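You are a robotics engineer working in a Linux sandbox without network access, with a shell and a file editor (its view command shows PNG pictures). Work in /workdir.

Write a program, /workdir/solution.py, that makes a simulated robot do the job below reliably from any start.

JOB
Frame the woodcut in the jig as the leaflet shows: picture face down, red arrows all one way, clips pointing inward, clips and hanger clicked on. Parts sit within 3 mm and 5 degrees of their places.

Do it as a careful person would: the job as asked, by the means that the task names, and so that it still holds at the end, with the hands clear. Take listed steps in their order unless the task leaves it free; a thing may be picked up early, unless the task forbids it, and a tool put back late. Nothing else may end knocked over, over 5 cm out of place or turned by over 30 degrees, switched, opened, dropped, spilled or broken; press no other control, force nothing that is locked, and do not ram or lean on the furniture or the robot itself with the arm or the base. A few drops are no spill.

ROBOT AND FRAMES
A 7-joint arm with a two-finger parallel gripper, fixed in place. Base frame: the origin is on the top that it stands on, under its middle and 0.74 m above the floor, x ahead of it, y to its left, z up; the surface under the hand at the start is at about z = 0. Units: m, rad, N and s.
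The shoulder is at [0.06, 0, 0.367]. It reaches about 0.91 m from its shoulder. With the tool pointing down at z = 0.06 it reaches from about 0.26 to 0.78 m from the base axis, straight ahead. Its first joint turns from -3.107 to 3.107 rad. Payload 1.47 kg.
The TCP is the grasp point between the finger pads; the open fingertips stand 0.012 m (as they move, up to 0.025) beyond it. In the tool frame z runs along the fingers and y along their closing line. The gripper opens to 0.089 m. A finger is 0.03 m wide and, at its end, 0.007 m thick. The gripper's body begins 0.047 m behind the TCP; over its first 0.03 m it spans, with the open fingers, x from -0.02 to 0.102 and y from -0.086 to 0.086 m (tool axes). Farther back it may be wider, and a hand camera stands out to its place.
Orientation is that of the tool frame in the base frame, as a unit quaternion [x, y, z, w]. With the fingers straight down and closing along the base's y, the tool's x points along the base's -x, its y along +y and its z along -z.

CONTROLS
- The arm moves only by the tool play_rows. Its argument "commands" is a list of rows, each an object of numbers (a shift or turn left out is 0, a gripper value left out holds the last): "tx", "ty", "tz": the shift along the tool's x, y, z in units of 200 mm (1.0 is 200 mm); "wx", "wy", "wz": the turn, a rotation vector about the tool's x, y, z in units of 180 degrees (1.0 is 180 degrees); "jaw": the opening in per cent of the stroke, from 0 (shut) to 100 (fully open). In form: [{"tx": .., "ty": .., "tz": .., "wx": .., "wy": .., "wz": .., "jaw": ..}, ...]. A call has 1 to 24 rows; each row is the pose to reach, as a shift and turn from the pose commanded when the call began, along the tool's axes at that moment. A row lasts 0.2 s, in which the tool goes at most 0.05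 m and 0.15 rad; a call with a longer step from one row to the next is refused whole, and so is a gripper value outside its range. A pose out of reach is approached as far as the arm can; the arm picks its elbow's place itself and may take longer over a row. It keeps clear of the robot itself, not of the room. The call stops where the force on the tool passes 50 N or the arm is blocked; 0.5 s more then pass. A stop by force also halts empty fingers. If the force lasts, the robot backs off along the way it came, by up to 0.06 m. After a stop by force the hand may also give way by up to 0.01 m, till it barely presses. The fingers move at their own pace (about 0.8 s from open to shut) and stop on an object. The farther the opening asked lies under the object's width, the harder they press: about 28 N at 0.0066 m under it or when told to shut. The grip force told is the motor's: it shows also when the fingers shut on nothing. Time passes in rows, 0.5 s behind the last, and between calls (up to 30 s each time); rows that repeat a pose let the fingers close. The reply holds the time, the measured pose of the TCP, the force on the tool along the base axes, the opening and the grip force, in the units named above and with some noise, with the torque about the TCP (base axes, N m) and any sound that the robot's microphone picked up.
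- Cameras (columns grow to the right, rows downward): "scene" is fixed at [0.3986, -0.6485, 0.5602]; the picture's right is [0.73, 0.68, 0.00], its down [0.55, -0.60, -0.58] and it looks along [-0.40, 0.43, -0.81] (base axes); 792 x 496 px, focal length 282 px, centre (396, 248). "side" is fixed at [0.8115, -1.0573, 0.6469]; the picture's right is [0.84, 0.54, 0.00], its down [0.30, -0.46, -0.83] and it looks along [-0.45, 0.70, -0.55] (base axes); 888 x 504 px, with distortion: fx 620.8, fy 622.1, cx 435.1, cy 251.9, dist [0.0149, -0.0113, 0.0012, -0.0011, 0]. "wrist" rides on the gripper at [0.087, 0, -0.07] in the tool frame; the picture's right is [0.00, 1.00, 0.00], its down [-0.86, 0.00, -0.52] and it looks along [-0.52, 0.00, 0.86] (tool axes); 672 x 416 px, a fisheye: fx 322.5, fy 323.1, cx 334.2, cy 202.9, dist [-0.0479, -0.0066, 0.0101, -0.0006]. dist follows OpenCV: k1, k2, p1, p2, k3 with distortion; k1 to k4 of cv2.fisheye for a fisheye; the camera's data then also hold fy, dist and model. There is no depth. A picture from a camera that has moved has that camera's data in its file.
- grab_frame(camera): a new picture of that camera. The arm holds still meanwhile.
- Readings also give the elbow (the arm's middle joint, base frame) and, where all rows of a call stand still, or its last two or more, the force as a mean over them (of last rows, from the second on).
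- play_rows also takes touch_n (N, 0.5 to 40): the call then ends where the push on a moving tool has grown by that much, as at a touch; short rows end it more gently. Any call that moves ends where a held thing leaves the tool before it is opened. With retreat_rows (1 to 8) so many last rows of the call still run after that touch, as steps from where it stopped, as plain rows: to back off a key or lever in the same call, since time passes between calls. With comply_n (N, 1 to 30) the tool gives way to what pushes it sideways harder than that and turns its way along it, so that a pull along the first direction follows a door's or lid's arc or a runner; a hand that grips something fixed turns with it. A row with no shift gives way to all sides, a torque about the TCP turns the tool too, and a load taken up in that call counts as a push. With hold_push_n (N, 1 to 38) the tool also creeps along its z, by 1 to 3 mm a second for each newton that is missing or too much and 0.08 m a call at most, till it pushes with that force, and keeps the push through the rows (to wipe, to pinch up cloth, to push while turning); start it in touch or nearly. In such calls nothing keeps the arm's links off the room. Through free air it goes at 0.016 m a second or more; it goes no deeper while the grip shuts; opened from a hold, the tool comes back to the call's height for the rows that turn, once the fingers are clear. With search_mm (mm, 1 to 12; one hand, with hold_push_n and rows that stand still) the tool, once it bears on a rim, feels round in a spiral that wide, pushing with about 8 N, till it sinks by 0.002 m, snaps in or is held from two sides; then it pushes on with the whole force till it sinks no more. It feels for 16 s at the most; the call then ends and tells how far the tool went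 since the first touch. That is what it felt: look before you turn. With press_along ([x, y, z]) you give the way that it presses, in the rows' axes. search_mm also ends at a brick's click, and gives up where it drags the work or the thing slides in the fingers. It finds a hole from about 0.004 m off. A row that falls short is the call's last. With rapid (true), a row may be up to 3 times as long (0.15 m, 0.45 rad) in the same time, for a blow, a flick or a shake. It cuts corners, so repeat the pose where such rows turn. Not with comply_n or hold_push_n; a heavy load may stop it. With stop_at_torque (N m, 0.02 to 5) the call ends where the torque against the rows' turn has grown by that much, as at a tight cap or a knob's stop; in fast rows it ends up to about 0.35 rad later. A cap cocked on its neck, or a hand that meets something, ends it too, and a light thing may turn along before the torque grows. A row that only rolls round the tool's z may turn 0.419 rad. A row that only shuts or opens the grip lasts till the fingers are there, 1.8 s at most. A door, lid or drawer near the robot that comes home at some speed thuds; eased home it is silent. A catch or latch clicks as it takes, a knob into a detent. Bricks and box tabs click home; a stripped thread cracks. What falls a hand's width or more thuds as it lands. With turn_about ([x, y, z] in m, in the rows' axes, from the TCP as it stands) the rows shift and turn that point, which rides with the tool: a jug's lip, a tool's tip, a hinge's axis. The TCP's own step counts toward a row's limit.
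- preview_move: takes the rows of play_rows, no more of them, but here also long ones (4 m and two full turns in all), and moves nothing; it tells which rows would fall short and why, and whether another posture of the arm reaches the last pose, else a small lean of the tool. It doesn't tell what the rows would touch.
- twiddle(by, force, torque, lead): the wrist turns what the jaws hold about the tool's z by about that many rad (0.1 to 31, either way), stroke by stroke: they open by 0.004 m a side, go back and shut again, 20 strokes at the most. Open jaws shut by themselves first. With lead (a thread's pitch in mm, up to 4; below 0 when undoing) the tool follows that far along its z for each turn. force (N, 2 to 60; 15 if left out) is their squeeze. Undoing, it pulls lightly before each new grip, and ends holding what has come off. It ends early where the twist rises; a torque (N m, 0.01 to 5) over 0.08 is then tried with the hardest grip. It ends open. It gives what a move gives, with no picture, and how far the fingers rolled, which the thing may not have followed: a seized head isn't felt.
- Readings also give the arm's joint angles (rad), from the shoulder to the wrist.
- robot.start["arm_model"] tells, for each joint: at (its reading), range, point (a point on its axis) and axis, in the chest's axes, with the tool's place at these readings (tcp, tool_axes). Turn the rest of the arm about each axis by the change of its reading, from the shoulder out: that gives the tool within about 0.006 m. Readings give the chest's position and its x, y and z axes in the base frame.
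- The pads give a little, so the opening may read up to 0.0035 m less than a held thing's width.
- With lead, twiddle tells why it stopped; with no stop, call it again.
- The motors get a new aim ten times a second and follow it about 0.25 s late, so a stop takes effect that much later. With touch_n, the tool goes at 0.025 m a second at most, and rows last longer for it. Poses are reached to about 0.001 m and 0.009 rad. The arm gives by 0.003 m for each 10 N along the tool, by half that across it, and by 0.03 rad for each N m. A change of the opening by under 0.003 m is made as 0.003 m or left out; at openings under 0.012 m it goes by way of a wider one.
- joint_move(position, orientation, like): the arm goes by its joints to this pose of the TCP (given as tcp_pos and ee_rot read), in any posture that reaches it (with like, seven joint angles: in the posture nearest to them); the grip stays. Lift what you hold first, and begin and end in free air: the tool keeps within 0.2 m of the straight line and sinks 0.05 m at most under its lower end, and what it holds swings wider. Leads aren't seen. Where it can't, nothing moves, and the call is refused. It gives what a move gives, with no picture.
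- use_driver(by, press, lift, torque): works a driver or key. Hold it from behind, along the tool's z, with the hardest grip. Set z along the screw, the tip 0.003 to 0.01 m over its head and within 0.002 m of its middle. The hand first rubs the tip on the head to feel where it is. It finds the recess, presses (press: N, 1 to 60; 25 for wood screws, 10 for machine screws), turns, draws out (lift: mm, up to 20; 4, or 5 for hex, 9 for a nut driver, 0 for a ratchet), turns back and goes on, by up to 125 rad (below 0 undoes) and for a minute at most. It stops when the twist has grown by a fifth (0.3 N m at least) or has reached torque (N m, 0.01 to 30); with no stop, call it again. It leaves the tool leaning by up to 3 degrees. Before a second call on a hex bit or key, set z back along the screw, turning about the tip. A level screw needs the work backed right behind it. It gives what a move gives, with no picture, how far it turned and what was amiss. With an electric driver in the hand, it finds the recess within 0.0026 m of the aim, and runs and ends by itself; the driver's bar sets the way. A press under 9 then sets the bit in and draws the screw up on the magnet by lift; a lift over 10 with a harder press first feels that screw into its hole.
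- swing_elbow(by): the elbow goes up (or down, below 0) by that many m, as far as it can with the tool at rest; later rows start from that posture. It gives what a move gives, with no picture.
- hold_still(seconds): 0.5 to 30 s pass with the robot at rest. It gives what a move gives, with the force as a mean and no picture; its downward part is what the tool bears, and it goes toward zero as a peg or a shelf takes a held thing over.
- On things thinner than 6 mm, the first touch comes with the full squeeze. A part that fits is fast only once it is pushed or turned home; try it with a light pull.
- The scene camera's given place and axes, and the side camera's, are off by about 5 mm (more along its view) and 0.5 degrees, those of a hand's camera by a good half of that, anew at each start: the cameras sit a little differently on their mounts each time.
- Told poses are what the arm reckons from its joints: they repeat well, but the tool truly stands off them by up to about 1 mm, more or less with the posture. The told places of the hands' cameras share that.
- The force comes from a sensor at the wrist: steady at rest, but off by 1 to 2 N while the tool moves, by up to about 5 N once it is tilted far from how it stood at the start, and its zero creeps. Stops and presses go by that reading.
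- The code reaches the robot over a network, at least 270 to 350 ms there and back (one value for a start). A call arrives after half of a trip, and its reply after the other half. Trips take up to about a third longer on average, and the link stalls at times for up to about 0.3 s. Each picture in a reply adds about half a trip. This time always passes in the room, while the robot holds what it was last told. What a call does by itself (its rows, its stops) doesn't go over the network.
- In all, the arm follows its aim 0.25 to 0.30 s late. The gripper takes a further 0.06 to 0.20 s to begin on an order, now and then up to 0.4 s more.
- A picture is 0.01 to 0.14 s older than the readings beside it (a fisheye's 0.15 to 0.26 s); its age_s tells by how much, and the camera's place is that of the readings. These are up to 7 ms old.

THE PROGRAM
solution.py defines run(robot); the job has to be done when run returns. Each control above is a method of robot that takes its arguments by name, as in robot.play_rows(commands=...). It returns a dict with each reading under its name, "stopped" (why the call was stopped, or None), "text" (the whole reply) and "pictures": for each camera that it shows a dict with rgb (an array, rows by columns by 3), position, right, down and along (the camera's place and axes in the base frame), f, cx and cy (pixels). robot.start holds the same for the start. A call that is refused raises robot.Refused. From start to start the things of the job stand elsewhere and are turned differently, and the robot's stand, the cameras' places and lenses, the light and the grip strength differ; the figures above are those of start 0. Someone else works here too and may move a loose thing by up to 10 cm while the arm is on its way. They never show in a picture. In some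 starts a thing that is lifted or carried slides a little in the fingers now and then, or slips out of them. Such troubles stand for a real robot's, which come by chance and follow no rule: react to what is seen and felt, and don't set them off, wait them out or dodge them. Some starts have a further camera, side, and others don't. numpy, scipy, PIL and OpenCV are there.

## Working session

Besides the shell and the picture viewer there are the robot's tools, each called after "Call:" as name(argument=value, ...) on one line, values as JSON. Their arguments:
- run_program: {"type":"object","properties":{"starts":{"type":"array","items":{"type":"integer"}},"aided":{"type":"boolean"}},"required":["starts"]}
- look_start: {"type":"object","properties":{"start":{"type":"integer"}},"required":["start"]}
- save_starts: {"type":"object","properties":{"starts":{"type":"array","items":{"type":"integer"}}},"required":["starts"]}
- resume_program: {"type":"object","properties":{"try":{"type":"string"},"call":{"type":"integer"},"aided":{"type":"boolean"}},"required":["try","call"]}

Start 0 reads:
t: 0.0
tcp_pos: [0.5059, -0.1291, 0.2517]
ee_rot: [0.0, 1.0, 0.0, 0.001]
contact_force: [0.0, 0.0, 0.0]
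ft_torque: [0.0, 0.0, 0.0]
opening: 0.0887
grip_force: 0.1
joint angles: [0.312, 0.089, -0.604, 2.183, 0.066, 0.885, 2.81]
elbow: [0.135, -0.0069, 0.655]
chest position: [-0.0, -0.0001, 0.367]
chest axes: [[1.0, 0.0, 0.0], [0.0, 1.0, 0.0], [0.0, 0.0, 1.0]]
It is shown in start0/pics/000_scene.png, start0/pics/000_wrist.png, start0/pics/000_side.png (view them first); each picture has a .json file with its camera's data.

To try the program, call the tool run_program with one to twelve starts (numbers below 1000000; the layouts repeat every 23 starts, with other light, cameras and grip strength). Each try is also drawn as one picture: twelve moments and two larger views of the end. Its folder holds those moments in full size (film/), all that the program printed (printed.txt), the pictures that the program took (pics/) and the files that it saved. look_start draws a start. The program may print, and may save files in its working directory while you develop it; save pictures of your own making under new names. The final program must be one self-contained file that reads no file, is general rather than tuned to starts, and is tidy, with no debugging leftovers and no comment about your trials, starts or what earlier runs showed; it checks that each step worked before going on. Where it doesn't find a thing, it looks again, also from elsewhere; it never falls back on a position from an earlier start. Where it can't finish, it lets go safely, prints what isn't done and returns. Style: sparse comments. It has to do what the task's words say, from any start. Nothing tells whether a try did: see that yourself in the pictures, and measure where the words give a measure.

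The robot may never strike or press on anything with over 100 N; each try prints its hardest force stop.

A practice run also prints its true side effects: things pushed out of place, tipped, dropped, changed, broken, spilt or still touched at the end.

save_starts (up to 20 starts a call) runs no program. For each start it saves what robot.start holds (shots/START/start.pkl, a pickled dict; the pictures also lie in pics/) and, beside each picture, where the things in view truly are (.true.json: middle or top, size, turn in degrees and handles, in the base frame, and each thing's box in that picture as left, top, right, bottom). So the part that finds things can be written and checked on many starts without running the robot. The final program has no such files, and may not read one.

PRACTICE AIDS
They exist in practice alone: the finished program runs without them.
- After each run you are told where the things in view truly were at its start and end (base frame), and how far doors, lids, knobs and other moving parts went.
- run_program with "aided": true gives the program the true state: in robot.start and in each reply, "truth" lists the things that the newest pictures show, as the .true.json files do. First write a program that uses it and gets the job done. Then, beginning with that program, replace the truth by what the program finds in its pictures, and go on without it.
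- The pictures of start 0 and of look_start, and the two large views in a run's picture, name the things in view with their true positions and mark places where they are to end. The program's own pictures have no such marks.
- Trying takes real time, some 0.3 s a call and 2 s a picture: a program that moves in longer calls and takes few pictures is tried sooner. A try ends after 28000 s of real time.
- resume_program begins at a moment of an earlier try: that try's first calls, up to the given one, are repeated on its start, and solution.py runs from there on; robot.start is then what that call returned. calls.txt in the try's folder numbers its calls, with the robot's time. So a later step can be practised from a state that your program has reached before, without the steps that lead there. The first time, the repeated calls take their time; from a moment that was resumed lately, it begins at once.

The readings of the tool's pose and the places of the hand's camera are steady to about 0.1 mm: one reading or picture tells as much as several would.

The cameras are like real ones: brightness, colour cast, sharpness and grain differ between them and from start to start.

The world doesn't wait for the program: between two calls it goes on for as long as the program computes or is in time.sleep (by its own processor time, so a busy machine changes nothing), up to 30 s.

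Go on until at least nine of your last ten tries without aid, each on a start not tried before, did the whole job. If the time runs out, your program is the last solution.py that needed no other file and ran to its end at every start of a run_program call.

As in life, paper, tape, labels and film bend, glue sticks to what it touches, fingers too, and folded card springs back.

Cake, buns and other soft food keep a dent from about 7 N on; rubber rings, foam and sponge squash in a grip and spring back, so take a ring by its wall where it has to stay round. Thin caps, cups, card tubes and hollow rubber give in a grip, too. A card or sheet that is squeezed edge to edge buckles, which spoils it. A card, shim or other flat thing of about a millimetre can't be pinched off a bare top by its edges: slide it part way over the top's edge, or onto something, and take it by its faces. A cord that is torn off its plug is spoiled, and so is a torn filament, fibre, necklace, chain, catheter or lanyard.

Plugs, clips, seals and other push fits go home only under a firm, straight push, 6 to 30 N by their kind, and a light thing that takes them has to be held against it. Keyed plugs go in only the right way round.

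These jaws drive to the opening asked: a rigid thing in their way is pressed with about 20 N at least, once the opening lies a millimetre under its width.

```bash
cd /workdir; ls -laR . | head -50; cat start0/pics/*.json; nproc; free -g; python3 -c "import cv2, numpy, scipy; print(cv2.__version__, numpy.__version__, scipy.__version__)"
```

```text
.:
total 16
drwxr-xr-x  4 agent agent 4096 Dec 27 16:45 .
drwxr-xr-x 22 root  root  4096 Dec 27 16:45 ..
drwxr-xr-x  2 agent agent 4096 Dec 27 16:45 pics
drwxr-xr-x  3 agent agent 4096 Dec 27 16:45 start0

./pics:
total 8
drwxr-xr-x 2 agent agent 4096 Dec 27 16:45 .
drwxr-xr-x 4 agent agent 4096 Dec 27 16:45 ..

./start0:
total 12
drwxr-xr-x 3 agent agent 4096 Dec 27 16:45 .
drwxr-xr-x 4 agent agent 4096 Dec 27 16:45 ..
drwxr-xr-x 2 agent agent 4096 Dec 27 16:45 pics

./start0/pics:
total 1684
drwxr-xr-x 2 agent agent   4096 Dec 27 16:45 .
drwxr-xr-x 3 agent agent   4096 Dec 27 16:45 ..
-rw-r--r-- 1 agent agent    198 Jan  1  1970 000_scene.json
-rw-r--r-- 1 agent agent 641114 Jan  1  1970 000_scene.png
-rw-r--r-- 1 agent agent    276 Jan  1  1970 000_side.json
-rw-r--r-- 1 agent agent 730146 Jan  1  1970 000_side.png
-rw-r--r-- 1 agent agent    276 Jan  1  1970 000_wrist.json
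-rw-r--r-- 1 agent agent 325791 Jan  1  1970 000_wrist.png
{"position": [0.3986, -0.6485, 0.5602], "right": [0.7315, 0.6818, 0.0], "down": [0.5549, -0.5953, -0.5811], "along": [-0.3962, 0.4251, -0.8138], "f": 282.5, "cx": 396.0, "cy": 248.0, "age_s": 0.079}{"position": [0.8115, -1.0573, 0.6469], "right": [0.8407, 0.5415, 0.0], "down": [0.299, -0.4643, -0.8337], "along": [-0.4514, 0.7009, -0.5522], "f": 620.8, "cx": 435.1, "cy": 251.9, "fy": 622.1, "dist": [0.0149, -0.0113, 0.0012, -0.0011, 0], "model": "radial", "age_s": 0.077}{"position": [0.4181, -0.1281, 0.3216], "right": [0.0011, 1.0, -0.0003], "down": [0.8556, -0.0008, 0.5178], "along": [0.5178, -0.0009, -0.8556], "f": 322.5, "cx": 334.2, "cy": 202.9, "fy": 323.1, "dist": [-0.0479, -0.0066, 0.0101, -0.0006], "model": "fisheye", "age_s": 0.237}2
               total        used        free      shared  buff/cache   available
Mem:               3           0           3           0           0           3
Swap:              0           0           0
4.12.0 2.3.5 1.16.1
```

View /workdir/start0/pics/000_scene.png

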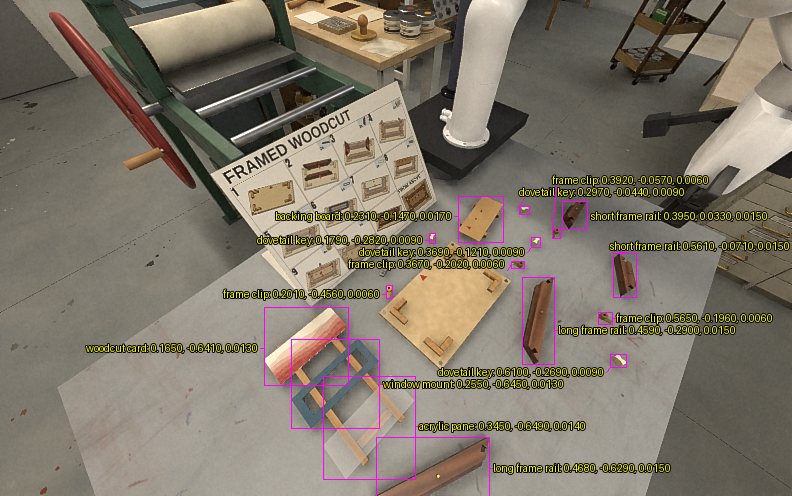

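View /workdir/start0/pics/000_wrist.png

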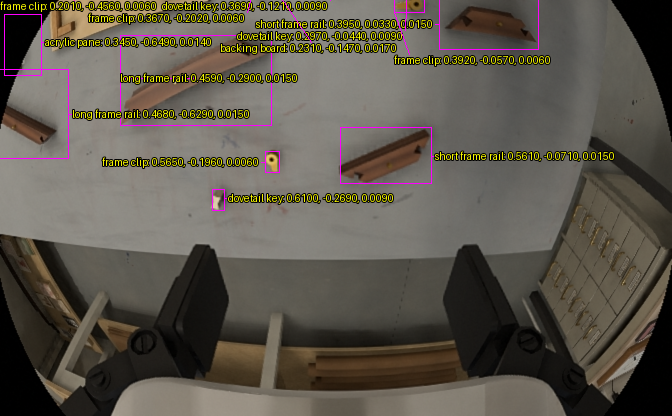

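View /workdir/start0/pics/000_side.png

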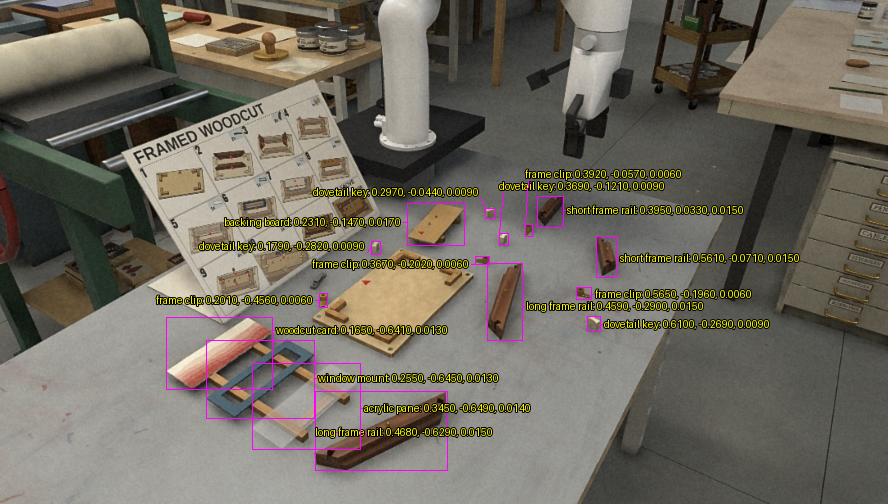

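Call:
save_starts(starts=[0,1,2,3,4,5,6,7,8,9,10,11,12,13,14,15,16,17,18,19])

```text
shots/0: start.pkl, pics/000_scene.true.json, pics/000_wrist.true.json, pics/000_side.true.json
shots/1: start.pkl, pics/000_scene.true.json, pics/000_wrist.true.json, pics/000_side.true.json
shots/2: start.pkl, pics/000_scene.true.json, pics/000_wrist.true.json, pics/000_side.true.json
shots/3: start.pkl, pics/000_scene.true.json, pics/000_wrist.true.json, pics/000_side.true.json
shots/4: start.pkl, pics/000_scene.true.json, pics/000_wrist.true.json, pics/000_side.true.json
shots/5: start.pkl, pics/000_scene.true.json, pics/000_wrist.true.json, pics/000_side.true.json
shots/6: start.pkl, pics/000_scene.true.json, pics/000_wrist.true.json, pics/000_side.true.json
shots/7: start.pkl, pics/000_scene.true.json, pics/000_wrist.true.json, pics/000_side.true.json
shots/8: start.pkl, pics/000_scene.true.json, pics/000_wrist.true.json, pics/000_side.true.json
shots/9: start.pkl, pics/000_scene.true.json, pics/000_wrist.true.json, pics/000_side.true.json
shots/10: start.pkl, pics/000_scene.true.json, pics/000_wrist.true.json, pics/000_side.true.json
shots/11: start.pkl, pics/000_scene.true.json, pics/000_wrist.true.json, pics/000_side.true.json
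shots/12: start.pkl, pics/000_scene.true.json, pics/000_wrist.true.json, pics/000_side.true.json
shots/13: start.pkl, pics/000_scene.true.json, pics/000_wrist.true.json, pics/000_side.true.json
shots/14: start.pkl, pics/000_scene.true.json, pics/000_wrist.true.json, pics/000_side.true.json
shots/15: start.pkl, pics/000_scene.true.json, pics/000_wrist.true.json, pics/000_side.true.json
shots/16: start.pkl, pics/000_scene.true.json, pics/000_wrist.true.json, pics/000_side.true.json
shots/17: start.pkl, pics/000_scene.true.json, pics/000_wrist.true.json, pics/000_side.true.json
shots/18: start.pkl, pics/000_scene.true.json, pics/000_wrist.true.json, pics/000_side.true.json
shots/19: start.pkl, pics/000_scene.true.json, pics/000_wrist.true.json, pics/000_side.true.json
```

```bash
cd /workdir; ls -la shots/0 shots/0/pics; cat shots/0/pics/000_side.true.json; echo; python3 -c "
import pickle
d=pickle.load(open('shots/0/start.pkl','rb'))
for k,v in d.items():
    if k=='pictures':
        for c,p in v.items():
            print(c,{a:(b.shape if a=='rgb' else b) for a,b in p.items()})
    else: print(k,v)
"
```

```text
shots/0:
total 3300
drwxr-xr-x  3 agent agent    4096 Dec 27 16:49 .
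drwxr-xr-x 22 agent agent    4096 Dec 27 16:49 ..
drwxr-xr-x  2 agent agent    4096 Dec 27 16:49 pics
-rw-r--r--  1 agent agent 3363073 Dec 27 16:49 start.pkl

shots/0/pics:
total 1684
drwxr-xr-x 2 agent agent   4096 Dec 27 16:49 .
drwxr-xr-x 3 agent agent   4096 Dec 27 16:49 ..
-rw-r--r-- 1 agent agent    198 Jan  1  1970 000_scene.json
-rw-r--r-- 1 agent agent 635735 Jan  1  1970 000_scene.png
-rw-r--r-- 1 agent agent   2800 Jan  1  1970 000_scene.true.json
-rw-r--r-- 1 agent agent    276 Jan  1  1970 000_side.json
-rw-r--r-- 1 agent agent 734664 Jan  1  1970 000_side.png
-rw-r--r-- 1 agent agent   2800 Jan  1  1970 000_side.true.json
-rw-r--r-- 1 agent agent    276 Jan  1  1970 000_wrist.json
-rw-r--r-- 1 agent agent 312595 Jan  1  1970 000_wrist.png
-rw-r--r-- 1 agent agent   2699 Jan  1  1970 000_wrist.true.json
{"time_s": 0.0, "things": [{"name": "long frame rail", "centre": [0.459, -0.29, 0.015], "size": [0.194, 0.028, 0.029], "yaw": 107.0, "tilt": 0, "foot_top_z": [0.0, 0.029], "box": [487, 263, 522, 340]}, {"name": "long frame rail", "centre": [0.468, -0.629, 0.015], "size": [0.194, 0.028, 0.029], "yaw": -115.0, "tilt": 0, "foot_top_z": [0.0, 0.029], "box": [315, 391, 447, 470]}, {"name": "short frame rail", "centre": [0.561, -0.071, 0.015], "size": [0.104, 0.028, 0.029], "yaw": -64.0, "tilt": 0, "foot_top_z": [0.0, 0.029], "box": [596, 236, 616, 277]}, {"name": "short frame rail", "centre": [0.395, 0.033, 0.015], "size": [0.104, 0.028, 0.029], "yaw": 93.0, "tilt": 0, "foot_top_z": [0.0, 0.029], "box": [537, 196, 563, 227]}, {"name": "dovetail key", "centre": [0.297, -0.044, 0.009], "size": [0.017, 0.01, 0.017], "yaw": -119.0, "tilt": 0, "foot_top_z": [0.0, 0.017], "box": [485, 208, 495, 218]}, {"name": "dovetail key", "centre": [0.179, -0.282, 0.009], "size": [0.017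, 0.01, 0.017], "yaw": 110.0, "tilt": 0, "foot_top_z": [0.0, 0.017], "box": [371, 241, 380, 254]}, {"name": "dovetail key", "centre": [0.61, -0.269, 0.009], "size": [0.017, 0.01, 0.017], "yaw": 162.0, "tilt": 0, "foot_top_z": [0.0, 0.017], "box": [587, 316, 600, 331]}, {"name": "dovetail key", "centre": [0.369, -0.121, 0.009], "size": [0.017, 0.01, 0.017], "yaw": 93.0, "tilt": 0, "foot_top_z": [0.0, 0.017], "box": [499, 233, 508, 245]}, {"name": "acrylic pane", "centre": [0.345, -0.649, 0.014], "size": [0.148, 0.058, 0.003], "yaw": 87.0, "tilt": 0, "foot_top_z": [0.012, 0.015], "box": [252, 363, 360, 449]}, {"name": "window mount", "centre": [0.255, -0.645, 0.013], "size": [0.148, 0.058, 0.002], "yaw": 87.0, "tilt": 0, "foot_top_z": [0.012, 0.015], "box": [206, 340, 314, 418]}, {"name": "woodcut card", "centre": [0.165, -0.641, 0.013], "size": [0.148, 0.058, 0.002], "yaw": 87.0, "tilt": 0, "foot_top_z": [0.012, 0.015], "box": [166, 317, 272, 389]}, {"name": "backing board", "centre": [0.231, -0.147, 0.017], "size": [0.148, 0.058, 0.01], "yaw": 98.0, "tilt": 0, "foot_top_z": [0.012, 0.022], "box": [407, 203, 464, 245]}, {"name": "frame clip", "centre": [0.392, -0.057, 0.006], "size": [0.013, 0.026, 0.011], "yaw": -169.0, "tilt": 0, "foot_top_z": [0.0, 0.011], "box": [525, 224, 532, 236]}, {"name": "frame clip", "centre": [0.565, -0.196, 0.006], "size": [0.013, 0.026, 0.011], "yaw": -88.0, "tilt": 0, "foot_top_z": [0.0, 0.011], "box": [576, 287, 591, 299]}, {"name": "frame clip", "centre": [0.201, -0.456, 0.006], "size": [0.013, 0.026, 0.011], "yaw": -141.0, "tilt": 0, "foot_top_z": [0.0, 0.011], "box": [319, 293, 327, 307]}, {"name": "frame clip", "centre": [0.367, -0.202, 0.006], "size": [0.013, 0.026, 0.011], "yaw": 107.0, "tilt": 0, "foot_top_z": [0.0, 0.011], "box": [475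, 256, 489, 264]}]}
stopped None
text t: 0.0
tcp_pos: [0.5059, -0.1291, 0.2517]
ee_rot: [0.0, 1.0, 0.0, 0.001]
contact_force: [0.0, 0.0, 0.0]
ft_torque: [0.0, 0.0, 0.0]
opening: 0.0887
grip_force: 0.1
joint angles: [0.312, 0.089, -0.604, 2.183, 0.066, 0.885, 2.81]
elbow: [0.135, -0.0069, 0.655]
chest position: [-0.0, -0.0001, 0.367]
chest axes: [[1.0, 0.0, 0.0], [0.0, 1.0, 0.0], [0.0, 0.0, 1.0]]
t 0.0
tcp_pos [0.5059, -0.1291, 0.2517]
ee_rot [0.0, 1.0, 0.0, 0.001]
contact_force [0.0, 0.0, 0.0]
ft_torque [0.0, 0.0, 0.0]
opening 0.0887
grip_force 0.1
joint angles [0.312, 0.089, -0.604, 2.183, 0.066, 0.885, 2.81]
elbow [0.135, -0.0069, 0.655]
chest position [-0.0, -0.0001, 0.367]
chest axes [[1.0, 0.0, 0.0], [0.0, 1.0, 0.0], [0.0, 0.0, 1.0]]
scene {'position': array([ 0.3986, -0.6485,  0.5602]), 'right': array([0.7315, 0.6818, 0.    ]), 'down': array([ 0.5549, -0.5953, -0.5811]), 'along': array([-0.3962,  0.4251, -0.8138]), 'f': 282.5, 'cx': 396.0, 'cy': 248.0, 'age_s': 0.079, 'rgb': (496, 792, 3)}
wrist {'position': array([ 0.4181, -0.1281,  0.3216]), 'right': array([ 1.1e-03,  1.0e+00, -3.0e-04]), 'down': array([ 8.556e-01, -8.000e-04,  5.178e-01]), 'along': array([ 0.5178, -0.0009, -0.8556]), 'f': 322.5, 'cx': 334.2, 'cy': 202.9, 'fy': 323.1, 'dist': array([-0.0479, -0.0066,  0.0101, -0.0006]), 'model': 'fisheye', 'age_s': 0.237, 'rgb': (416, 672, 3)}
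side {'position': array([ 0.8115, -1.0573,  0.6469]), 'right': array([0.8407, 0.5415, 0.    ]), 'down': array([ 0.299 , -0.4643, -0.8337]), 'along': array([-0.4514,  0.7009, -0.5522]), 'f': 620.8, 'cx': 435.1, 'cy': 251.9, 'fy': 622.1, 'dist': array([ 0.0149, -0.0113,  0.0012, -0.0011,  0.    ]), 'model': 'radial', 'age_s': 0.077, 'rgb': (504, 888, 3)}
arm_model {'at': [0.31189, 0.08866, -0.60336, 2.18323, 0.06545, 0.88558, 2.8105], 'range': [[-3.05433, 3.05433], [-2.02458, 2.05949], [-3.05433, 3.05433], [-0.05236, 3.15905], [-3.05433, 3.05433], [-1.65806, 3.10669], [-3.05433, 3.05433]], 'point': [[0.06, 0.0, 0.0], [0.06, 0.0, 0.0], [0.0847, 0.008, 0.2919], [0.1348, -0.0072, 0.2881], [0.4337, -0.1045, 0.1314], [0.4337, -0.1045, 0.1314], [0.5056, -0.1292, 0.0345]], 'axis': [[0.0, 0.0, 1.0], [-0.3068, 0.9518, 0.0], [0.0843, 0.0272, 0.9961], [0.2853, 0.9571, -0.0503], [0.7328, -0.2516, -0.6323], [0.3251, 0.9457, 0.0005], [0.0009, 0.0002, -1.0]], 'slides': [False, False, False, False, False, False, False], 'tcp': [0.5058, -0.1291, -0.1153], 'tool_axes': [[-1.0, 0.0, -0.0009], [0.0, 1.0, 0.0002], [0.0009, 0.0002, -1.0]]}
```

```bash
cd /workdir; cat shots/0/pics/000_scene.true.json | python3 -c "
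import json,sys
for t in json.load(sys.stdin)['things']: print(t)"; cat shots/0/pics/000_wrist.true.json | python3 -c "
import json,sys
for t in json.load(sys.stdin)['things']: print(t)"; mkdir -p v; python3 -c "
import cv2
a=cv2.imread('shots/0/pics/000_side.png')
cv2.imwrite('v/a.png',cv2.resize(a[70:330,110:400],None,fx=4,fy=4,interpolation=cv2.INTER_CUBIC))
cv2.imwrite('v/b.png',cv2.resize(a[180:480,150:650],None,fx=3,fy=3,interpolation=cv2.INTER_CUBIC))
"
```

```text
{'name': 'long frame rail', 'centre': [0.459, -0.29, 0.015], 'size': [0.194, 0.028, 0.029], 'yaw': 107.0, 'tilt': 0, 'foot_top_z': [0.0, 0.029], 'box': [522, 277, 554, 364]}
{'name': 'long frame rail', 'centre': [0.468, -0.629, 0.015], 'size': [0.194, 0.028, 0.029], 'yaw': -115.0, 'tilt': 0, 'foot_top_z': [0.0, 0.029], 'box': [376, 437, 489, 496]}
{'name': 'short frame rail', 'centre': [0.561, -0.071, 0.015], 'size': [0.104, 0.028, 0.029], 'yaw': -64.0, 'tilt': 0, 'foot_top_z': [0.0, 0.029], 'box': [613, 253, 636, 297]}
{'name': 'short frame rail', 'centre': [0.395, 0.033, 0.015], 'size': [0.104, 0.028, 0.029], 'yaw': 93.0, 'tilt': 0, 'foot_top_z': [0.0, 0.029], 'box': [562, 201, 587, 229]}
{'name': 'dovetail key', 'centre': [0.297, -0.044, 0.009], 'size': [0.017, 0.01, 0.017], 'yaw': -119.0, 'tilt': 0, 'foot_top_z': [0.0, 0.017], 'box': [519, 206, 529, 214]}
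{'name': 'dovetail key', 'centre': [0.179, -0.282, 0.009], 'size': [0.017, 0.01, 0.017], 'yaw': 110.0, 'tilt': 0, 'foot_top_z': [0.0, 0.017], 'box': [429, 233, 435, 243]}
{'name': 'dovetail key', 'centre': [0.61, -0.269, 0.009], 'size': [0.017, 0.01, 0.017], 'yaw': 162.0, 'tilt': 0, 'foot_top_z': [0.0, 0.017], 'box': [610, 354, 626, 367]}
{'name': 'dovetail key', 'centre': [0.369, -0.121, 0.009], 'size': [0.017, 0.01, 0.017], 'yaw': 93.0, 'tilt': 0, 'foot_top_z': [0.0, 0.017], 'box': [531, 237, 540, 247]}
{'name': 'acrylic pane', 'centre': [0.345, -0.649, 0.014], 'size': [0.148, 0.058, 0.003], 'yaw': 87.0, 'tilt': 0, 'foot_top_z': [0.012, 0.015], 'box': [323, 376, 415, 479]}
{'name': 'window mount', 'centre': [0.255, -0.645, 0.013], 'size': [0.148, 0.058, 0.002], 'yaw': 87.0, 'tilt': 0, 'foot_top_z': [0.012, 0.015], 'box': [291, 339, 379, 428]}
{'name': 'woodcut card', 'centre': [0.165, -0.641, 0.013], 'size': [0.148, 0.058, 0.002], 'yaw': 87.0, 'tilt': 0, 'foot_top_z': [0.012, 0.015], 'box': [264, 307, 348, 385]}
{'name': 'backing board', 'centre': [0.231, -0.147, 0.017], 'size': [0.148, 0.058, 0.01], 'yaw': 98.0, 'tilt': 0, 'foot_top_z': [0.012, 0.022], 'box': [458, 196, 503, 242]}
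{'name': 'frame clip', 'centre': [0.392, -0.057, 0.006], 'size': [0.013, 0.026, 0.011], 'yaw': -169.0, 'tilt': 0, 'foot_top_z': [0.0, 0.011], 'box': [552, 228, 560, 238]}
{'name': 'frame clip', 'centre': [0.565, -0.196, 0.006], 'size': [0.013, 0.026, 0.011], 'yaw': -88.0, 'tilt': 0, 'foot_top_z': [0.0, 0.011], 'box': [598, 312, 612, 324]}
{'name': 'frame clip', 'centre': [0.201, -0.456, 0.006], 'size': [0.013, 0.026, 0.011], 'yaw': -141.0, 'tilt': 0, 'foot_top_z': [0.0, 0.011], 'box': [386, 285, 392, 298]}
{'name': 'frame clip', 'centre': [0.367, -0.202, 0.006], 'size': [0.013, 0.026, 0.011], 'yaw': 107.0, 'tilt': 0, 'foot_top_z': [0.0, 0.011], 'box': [511, 261, 524, 268]}
{'name': 'long frame rail', 'centre': [0.459, -0.29, 0.015], 'size': [0.194, 0.028, 0.029], 'yaw': 107.0, 'tilt': 0, 'foot_top_z': [0.0, 0.029], 'box': [120, 35, 271, 125]}
{'name': 'long frame rail', 'centre': [0.468, -0.629, 0.015], 'size': [0.194, 0.028, 0.029], 'yaw': -115.0, 'tilt': 0, 'foot_top_z': [0.0, 0.029], 'box': [-10, 69, 68, 158]}
{'name': 'short frame rail', 'centre': [0.561, -0.071, 0.015], 'size': [0.104, 0.028, 0.029], 'yaw': -64.0, 'tilt': 0, 'foot_top_z': [0.0, 0.029], 'box': [340, 127, 431, 183]}
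{'name': 'short frame rail', 'centre': [0.395, 0.033, 0.015], 'size': [0.104, 0.028, 0.029], 'yaw': 93.0, 'tilt': 0, 'foot_top_z': [0.0, 0.029], 'box': [439, -2, 538, 49]}
{'name': 'dovetail key', 'centre': [0.297, -0.044, 0.009], 'size': [0.017, 0.01, 0.017], 'yaw': -119.0, 'tilt': 0, 'foot_top_z': [0.0, 0.017], 'box': [409, -86, 439, -64]}
{'name': 'dovetail key', 'centre': [0.179, -0.282, 0.009], 'size': [0.017, 0.01, 0.017], 'yaw': 110.0, 'tilt': 0, 'foot_top_z': [0.0, 0.017]}
{'name': 'dovetail key', 'centre': [0.61, -0.269, 0.009], 'size': [0.017, 0.01, 0.017], 'yaw': 162.0, 'tilt': 0, 'foot_top_z': [0.0, 0.017], 'box': [212, 189, 224, 210]}
{'name': 'dovetail key', 'centre': [0.369, -0.121, 0.009], 'size': [0.017, 0.01, 0.017], 'yaw': 93.0, 'tilt': 0, 'foot_top_z': [0.0, 0.017], 'box': [334, -27, 354, -15]}
{'name': 'acrylic pane', 'centre': [0.345, -0.649, 0.014], 'size': [0.148, 0.058, 0.003], 'yaw': 87.0, 'tilt': 0, 'foot_top_z': [0.012, 0.015], 'box': [4, 14, 41, 75]}
{'name': 'window mount', 'centre': [0.255, -0.645, 0.013], 'size': [0.148, 0.058, 0.002], 'yaw': 87.0, 'tilt': 0, 'foot_top_z': [0.012, 0.015]}
{'name': 'woodcut card', 'centre': [0.165, -0.641, 0.013], 'size': [0.148, 0.058, 0.002], 'yaw': 87.0, 'tilt': 0, 'foot_top_z': [0.012, 0.015]}
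{'name': 'backing board', 'centre': [0.231, -0.147, 0.017], 'size': [0.148, 0.058, 0.01], 'yaw': 98.0, 'tilt': 0, 'foot_top_z': [0.012, 0.022], 'box': [220, -141, 403, -92]}
{'name': 'frame clip', 'centre': [0.392, -0.057, 0.006], 'size': [0.013, 0.026, 0.011], 'yaw': -169.0, 'tilt': 0, 'foot_top_z': [0.0, 0.011], 'box': [394, -4, 424, 12]}
{'name': 'frame clip', 'centre': [0.565, -0.196, 0.006], 'size': [0.013, 0.026, 0.011], 'yaw': -88.0, 'tilt': 0, 'foot_top_z': [0.0, 0.011], 'box': [265, 151, 279, 172]}
{'name': 'frame clip', 'centre': [0.201, -0.456, 0.006], 'size': [0.013, 0.026, 0.011], 'yaw': -141.0, 'tilt': 0, 'foot_top_z': [0.0, 0.011], 'box': [69, -76, 79, -67]}
{'name': 'frame clip', 'centre': [0.367, -0.202, 0.006], 'size': [0.013, 0.026, 0.011], 'yaw': 107.0, 'tilt': 0, 'foot_top_z': [0.0, 0.011], 'box': [251, -29, 272, -4]}
```

View /workdir/v/a.png

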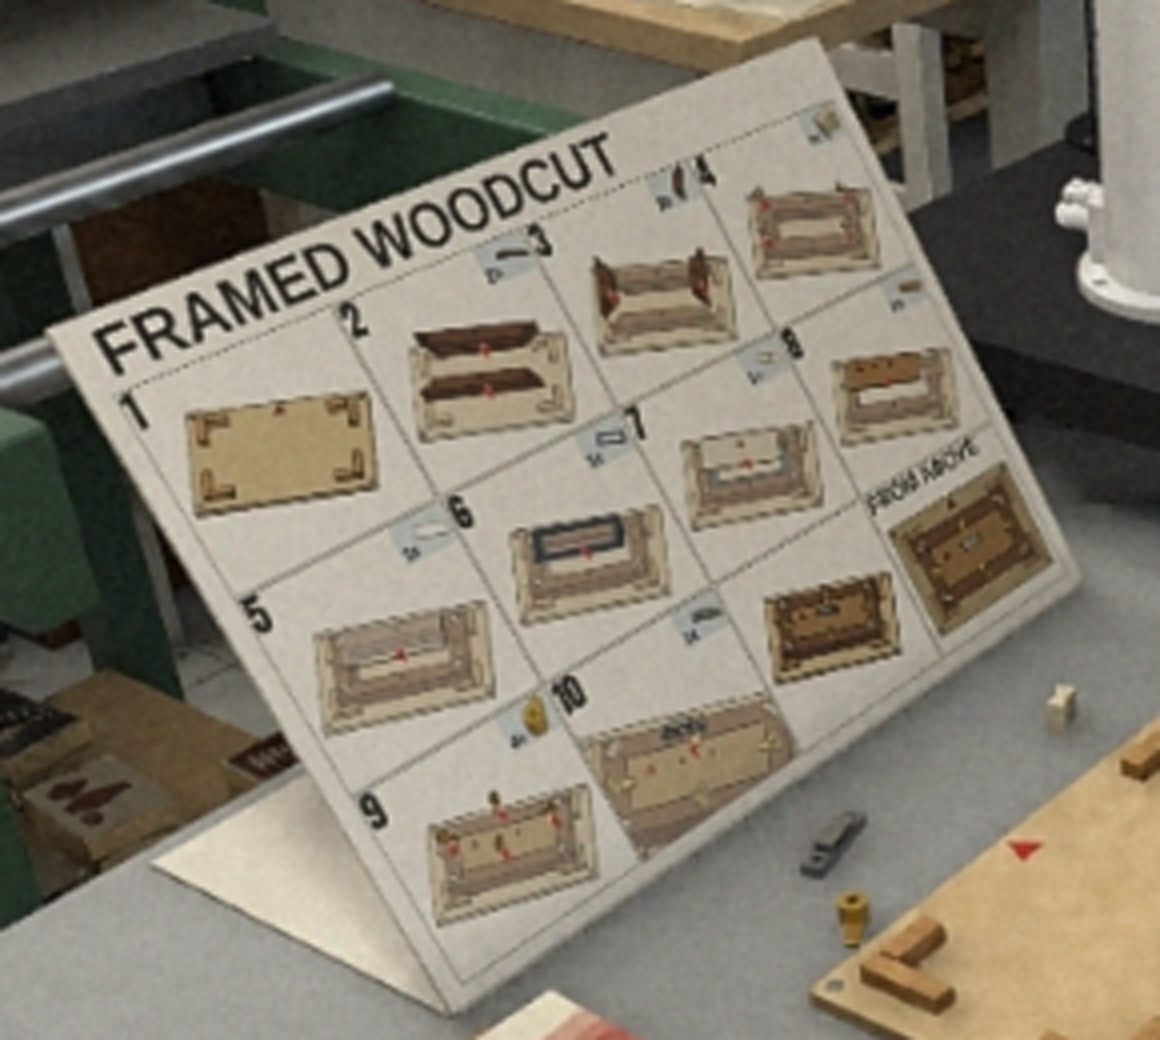

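View /workdir/v/b.png

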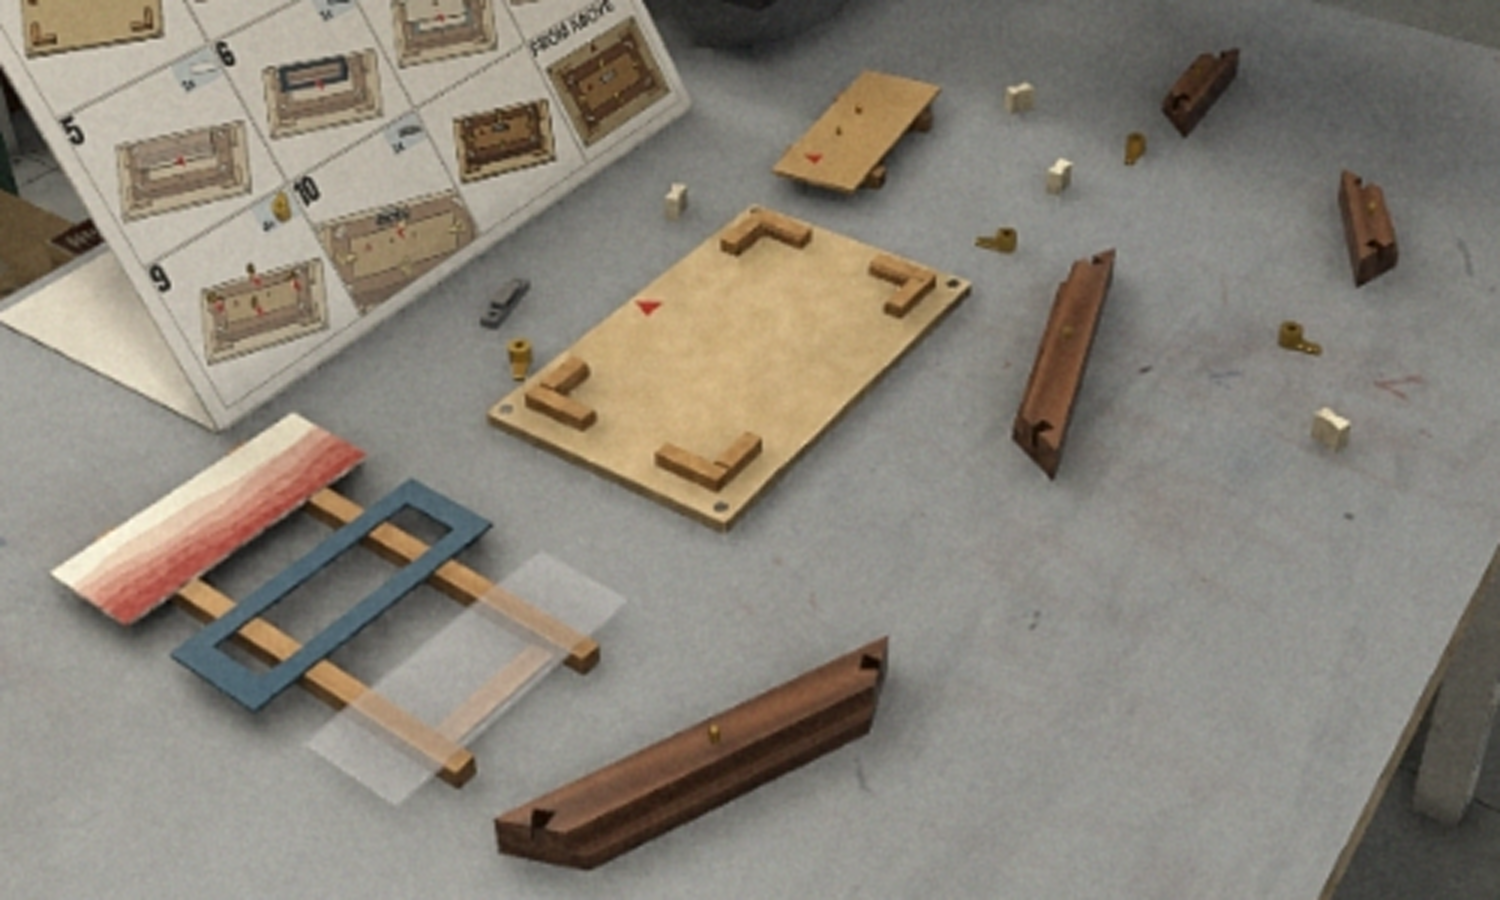

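```bash
cd /workdir; python3 -c "
import cv2, numpy as np
for g in range(5):
    ims=[]
    for s in range(g*4,g*4+4):
        a=cv2.imread(f'shots/{s}/pics/000_side.png'); 
        cv2.putText(a,str(s),(10,30),0,1,(0,255,255),2)
        ims.append(cv2.resize(a,(888,504)))
    cv2.imwrite(f'v/side{g}.png',np.vstack([np.hstack(ims[:2]),np.hstack(ims[2:])]))
"
for s in $(seq 0 19); do python3 -c "
import json,pickle
d=pickle.load(open('shots/$s/start.pkl','rb'))
print($s,d['tcp_pos'],d['ee_rot'],d['joint angles'],{k:(v['rgb'].shape,v['position'].tolist(),v['f']) for k,v in d['pictures'].items()})
"; done
```

```text
0 [0.5059, -0.1291, 0.2517] [0.0, 1.0, 0.0, 0.001] [0.312, 0.089, -0.604, 2.183, 0.066, 0.885, 2.81] {'scene': ((496, 792, 3), [0.3986, -0.6485, 0.5602], 282.5), 'wrist': ((416, 672, 3), [0.4181, -0.1281, 0.3216], 322.5), 'side': ((504, 888, 3), [0.8115, -1.0573, 0.6469], 620.8)}
1 [0.2861, 0.2438, 0.2586] [0.0, 1.0, 0.0, 0.0] [0.757, -0.379, 0.065, 2.623, 0.031, 0.897, -2.344] {'scene': ((496, 792, 3), [0.2215, -0.4976, 0.5609], 299.6), 'wrist': ((416, 672, 3), [0.1985, 0.243, 0.3288], 322.5), 'side': ((504, 888, 3), [1.3308, -0.1971, 0.7534], 654.7)}
2 [0.0485, -0.3962, 0.335] [0.0, 1.0, -0.001, 0.0] [-1.684, -0.25, 0.077, 2.278, 0.021, 1.11, 1.524] {'scene': ((496, 792, 3), [0.3997, -0.6483, 0.72], 330.3), 'wrist': ((416, 672, 3), [-0.0368, -0.3973, 0.4054], 322.5), 'side': ((504, 888, 3), [0.9103, -0.9274, 0.8366], 681.1)}
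3 [0.498, -0.1928, 0.2561] [-0.001, 1.0, 0.0, 0.0] [-0.291, 0.113, -0.126, 2.122, 0.017, 0.909, 2.712] {'scene': ((496, 792, 3), [0.2204, 0.4975, 0.5606], 371.8), 'wrist': ((416, 672, 3), [0.4108, -0.1938, 0.3261], 322.5), 'side': ((504, 888, 3), [0.9633, -1.1724, 1.1935], 681.1)}
4 [0.2482, -0.3492, 0.3336] [-0.001, 1.0, 0.0, 0.0] [-1.176, -0.246, 0.093, 2.279, 0.024, 1.108, 2.042] {'scene': ((496, 792, 3), [0.0503, -0.6485, 0.7198], 371.7), 'wrist': ((416, 672, 3), [0.1607, -0.3502, 0.404], 322.5), 'side': ((504, 888, 3), [0.7518, 0.2788, 0.6852], 633.8)}
5 [0.3353, -0.2556, 0.3298] [0.0, 1.0, 0.0, 0.0] [-0.845, -0.316, 0.087, 2.354, 0.03, 1.105, 2.367] {'scene': ((496, 792, 3), [0.2223, 0.6483, 0.561], 332.5), 'wrist': ((416, 672, 3), [0.25, -0.257, 0.4001], 322.5), 'side': ((504, 888, 3), [0.4058, 0.7692, 0.7218], 643.7)}
6 [0.3559, -0.3246, 0.2853] [0.0, 1.0, 0.0, 0.0] [-0.866, -0.052, 0.033, 2.225, 0.002, 0.969, 2.309] {'scene': ((496, 792, 3), [0.3982, 0.6477, 0.561], 321.9), 'wrist': ((416, 672, 3), [0.2686, -0.3234, 0.3555], 322.5), 'side': ((504, 888, 3), [1.001, -0.9939, 0.6765], 681.1)}
7 [0.3158, -0.1811, 0.2524] [0.0, 1.0, 0.0, 0.0] [-0.887, -0.456, 0.269, 2.69, 0.152, 0.899, 2.403] {'scene': ((496, 792, 3), [0.2198, -0.4993, 0.7195], 300.0), 'wrist': ((416, 672, 3), [0.2284, -0.1824, 0.3225], 322.5), 'side': ((504, 888, 3), [0.716, -1.1241, 0.8152], 658.9)}
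8 [0.4478, -0.0333, 0.3488] [0.0, 1.0, 0.0, 0.0] [-1.513, -0.845, 1.091, 2.211, 0.731, 1.45, 2.426] {'scene': ((496, 792, 3), [0.2219, -0.4979, 0.561], 377.9), 'wrist': ((416, 672, 3), [0.3604, -0.0341, 0.4189], 322.5), 'side': ((504, 888, 3), [1.4147, 0.0397, 1.1036], 681.1)}
9 [0.271, -0.2821, 0.3159] [0.0, 1.0, 0.001, 0.0] [-1.038, -0.387, 0.099, 2.454, 0.044, 1.075, 2.175] {'scene': ((496, 792, 3), [0.0513, -0.6487, 0.56], 265.4), 'wrist': ((416, 672, 3), [0.187, -0.2823, 0.3864], 322.5), 'side': ((504, 888, 3), [1.1063, 0.3646, 1.0521], 681.1)}
10 [0.3231, -0.3367, 0.3235] [-0.002, 1.0, -0.001, 0.001] [-0.969, -0.136, 0.059, 2.201, 0.009, 1.073, 2.224] {'scene': ((496, 792, 3), [0.2204, 0.4977, 0.7203], 351.5), 'wrist': ((416, 672, 3), [0.238, -0.3367, 0.3935], 322.5), 'side': ((504, 888, 3), [0.3866, 0.4886, 0.9081], 553.3)}
11 [0.4593, -0.057, 0.2878] [0.0, 1.0, 0.001, 0.001] [-1.679, -0.918, 1.26, 2.272, 0.887, 1.363, 2.3] {'scene': ((496, 792, 3), [0.2193, -0.648, 0.5602], 265.4), 'wrist': ((416, 672, 3), [0.3715, -0.0582, 0.3583], 322.5), 'side': ((504, 888, 3), [0.8137, -0.856, 0.9266], 581.1)}
12 [0.3663, -0.3077, 0.2527] [-0.003, 1.0, -0.001, 0.0] [-0.819, -0.023, 0.031, 2.293, -0.002, 0.869, 2.351] {'scene': ((496, 792, 3), [0.2216, 0.4974, 0.5613], 397.9), 'wrist': ((416, 672, 3), [0.279, -0.3088, 0.323], 322.5), 'side': ((504, 888, 3), [0.9177, -1.0161, 0.6864], 642.7)}
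13 [0.5114, -0.1543, 0.2559] [0.0, 1.0, 0.0, 0.0] [0.056, 0.115, -0.394, 2.128, 0.056, 0.908, 2.772] {'scene': ((496, 792, 3), [0.2192, 0.6475, 0.7205], 391.1), 'wrist': ((416, 672, 3), [0.4252, -0.1527, 0.326], 322.5), 'side': ((504, 888, 3), [0.4293, 0.6496, 0.8801], 584.6)}
14 [0.3686, -0.3494, 0.3376] [0.001, 1.0, 0.0, 0.003] [-0.857, -0.019, 0.009, 2.033, 0.005, 1.124, 2.293] {'scene': ((496, 792, 3), [0.4015, 0.498, 0.7205], 315.6), 'wrist': ((416, 672, 3), [0.2824, -0.3477, 0.4073], 322.5), 'side': ((504, 888, 3), [0.3743, 0.7387, 0.6527], 633.0)}
15 [0.3955, -0.318, 0.3399] [-0.001, 1.0, -0.001, 0.0] [-0.805, -0.033, 0.045, 2.04, 0.0, 1.133, 2.381] {'scene': ((496, 792, 3), [0.2218, 0.4978, 0.5608], 372.2), 'wrist': ((416, 672, 3), [0.3107, -0.3164, 0.4102], 322.5), 'side': ((504, 888, 3), [1.2359, -0.3987, 0.6716], 591.4)}
16 [0.2855, -0.3022, 0.2587] [0.002, 1.0, 0.0, 0.0] [-1.031, -0.22, 0.099, 2.48, 0.03, 0.88, 2.192] {'scene': ((496, 792, 3), [0.3982, 0.4979, 0.7208], 336.7), 'wrist': ((416, 672, 3), [0.2002, -0.3027, 0.3291], 322.5), 'side': ((504, 888, 3), [0.9594, -0.9342, 0.6441], 641.2)}
17 [0.0638, 0.3967, 0.3201] [0.0, 1.0, 0.0, 0.0] [1.445, -0.236, 0.11, 2.307, 0.03, 1.068, -1.604] {'scene': ((496, 792, 3), [0.2198, 0.6481, 0.56], 335.3), 'wrist': ((416, 672, 3), [-0.0231, 0.3988, 0.3907], 322.5), 'side': ((504, 888, 3), [1.229, 0.5095, 0.7227], 580.7)}
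18 [0.1983, -0.3871, 0.2447] [-0.001, 1.0, 0.0, 0.0] [-1.279, -0.08, 0.051, 2.384, 0.005, 0.838, 1.908] {'scene': ((496, 792, 3), [0.3999, 0.497, 0.7212], 345.9), 'wrist': ((416, 672, 3), [0.1108, -0.3868, 0.3151], 322.5), 'side': ((504, 888, 3), [0.6864, 0.1273, 0.8468], 520.9)}
19 [0.4585, -0.0662, 0.2985] [0.0, 1.0, 0.001, 0.0] [-1.705, -0.932, 1.237, 2.253, 0.88, 1.398, 2.276] {'scene': ((496, 792, 3), [0.2223, -0.4988, 0.7206], 316.2), 'wrist': ((416, 672, 3), [0.3742, -0.0668, 0.3689], 322.5), 'side': ((504, 888, 3), [0.4434, 0.7645, 0.7908], 664.1)}
```

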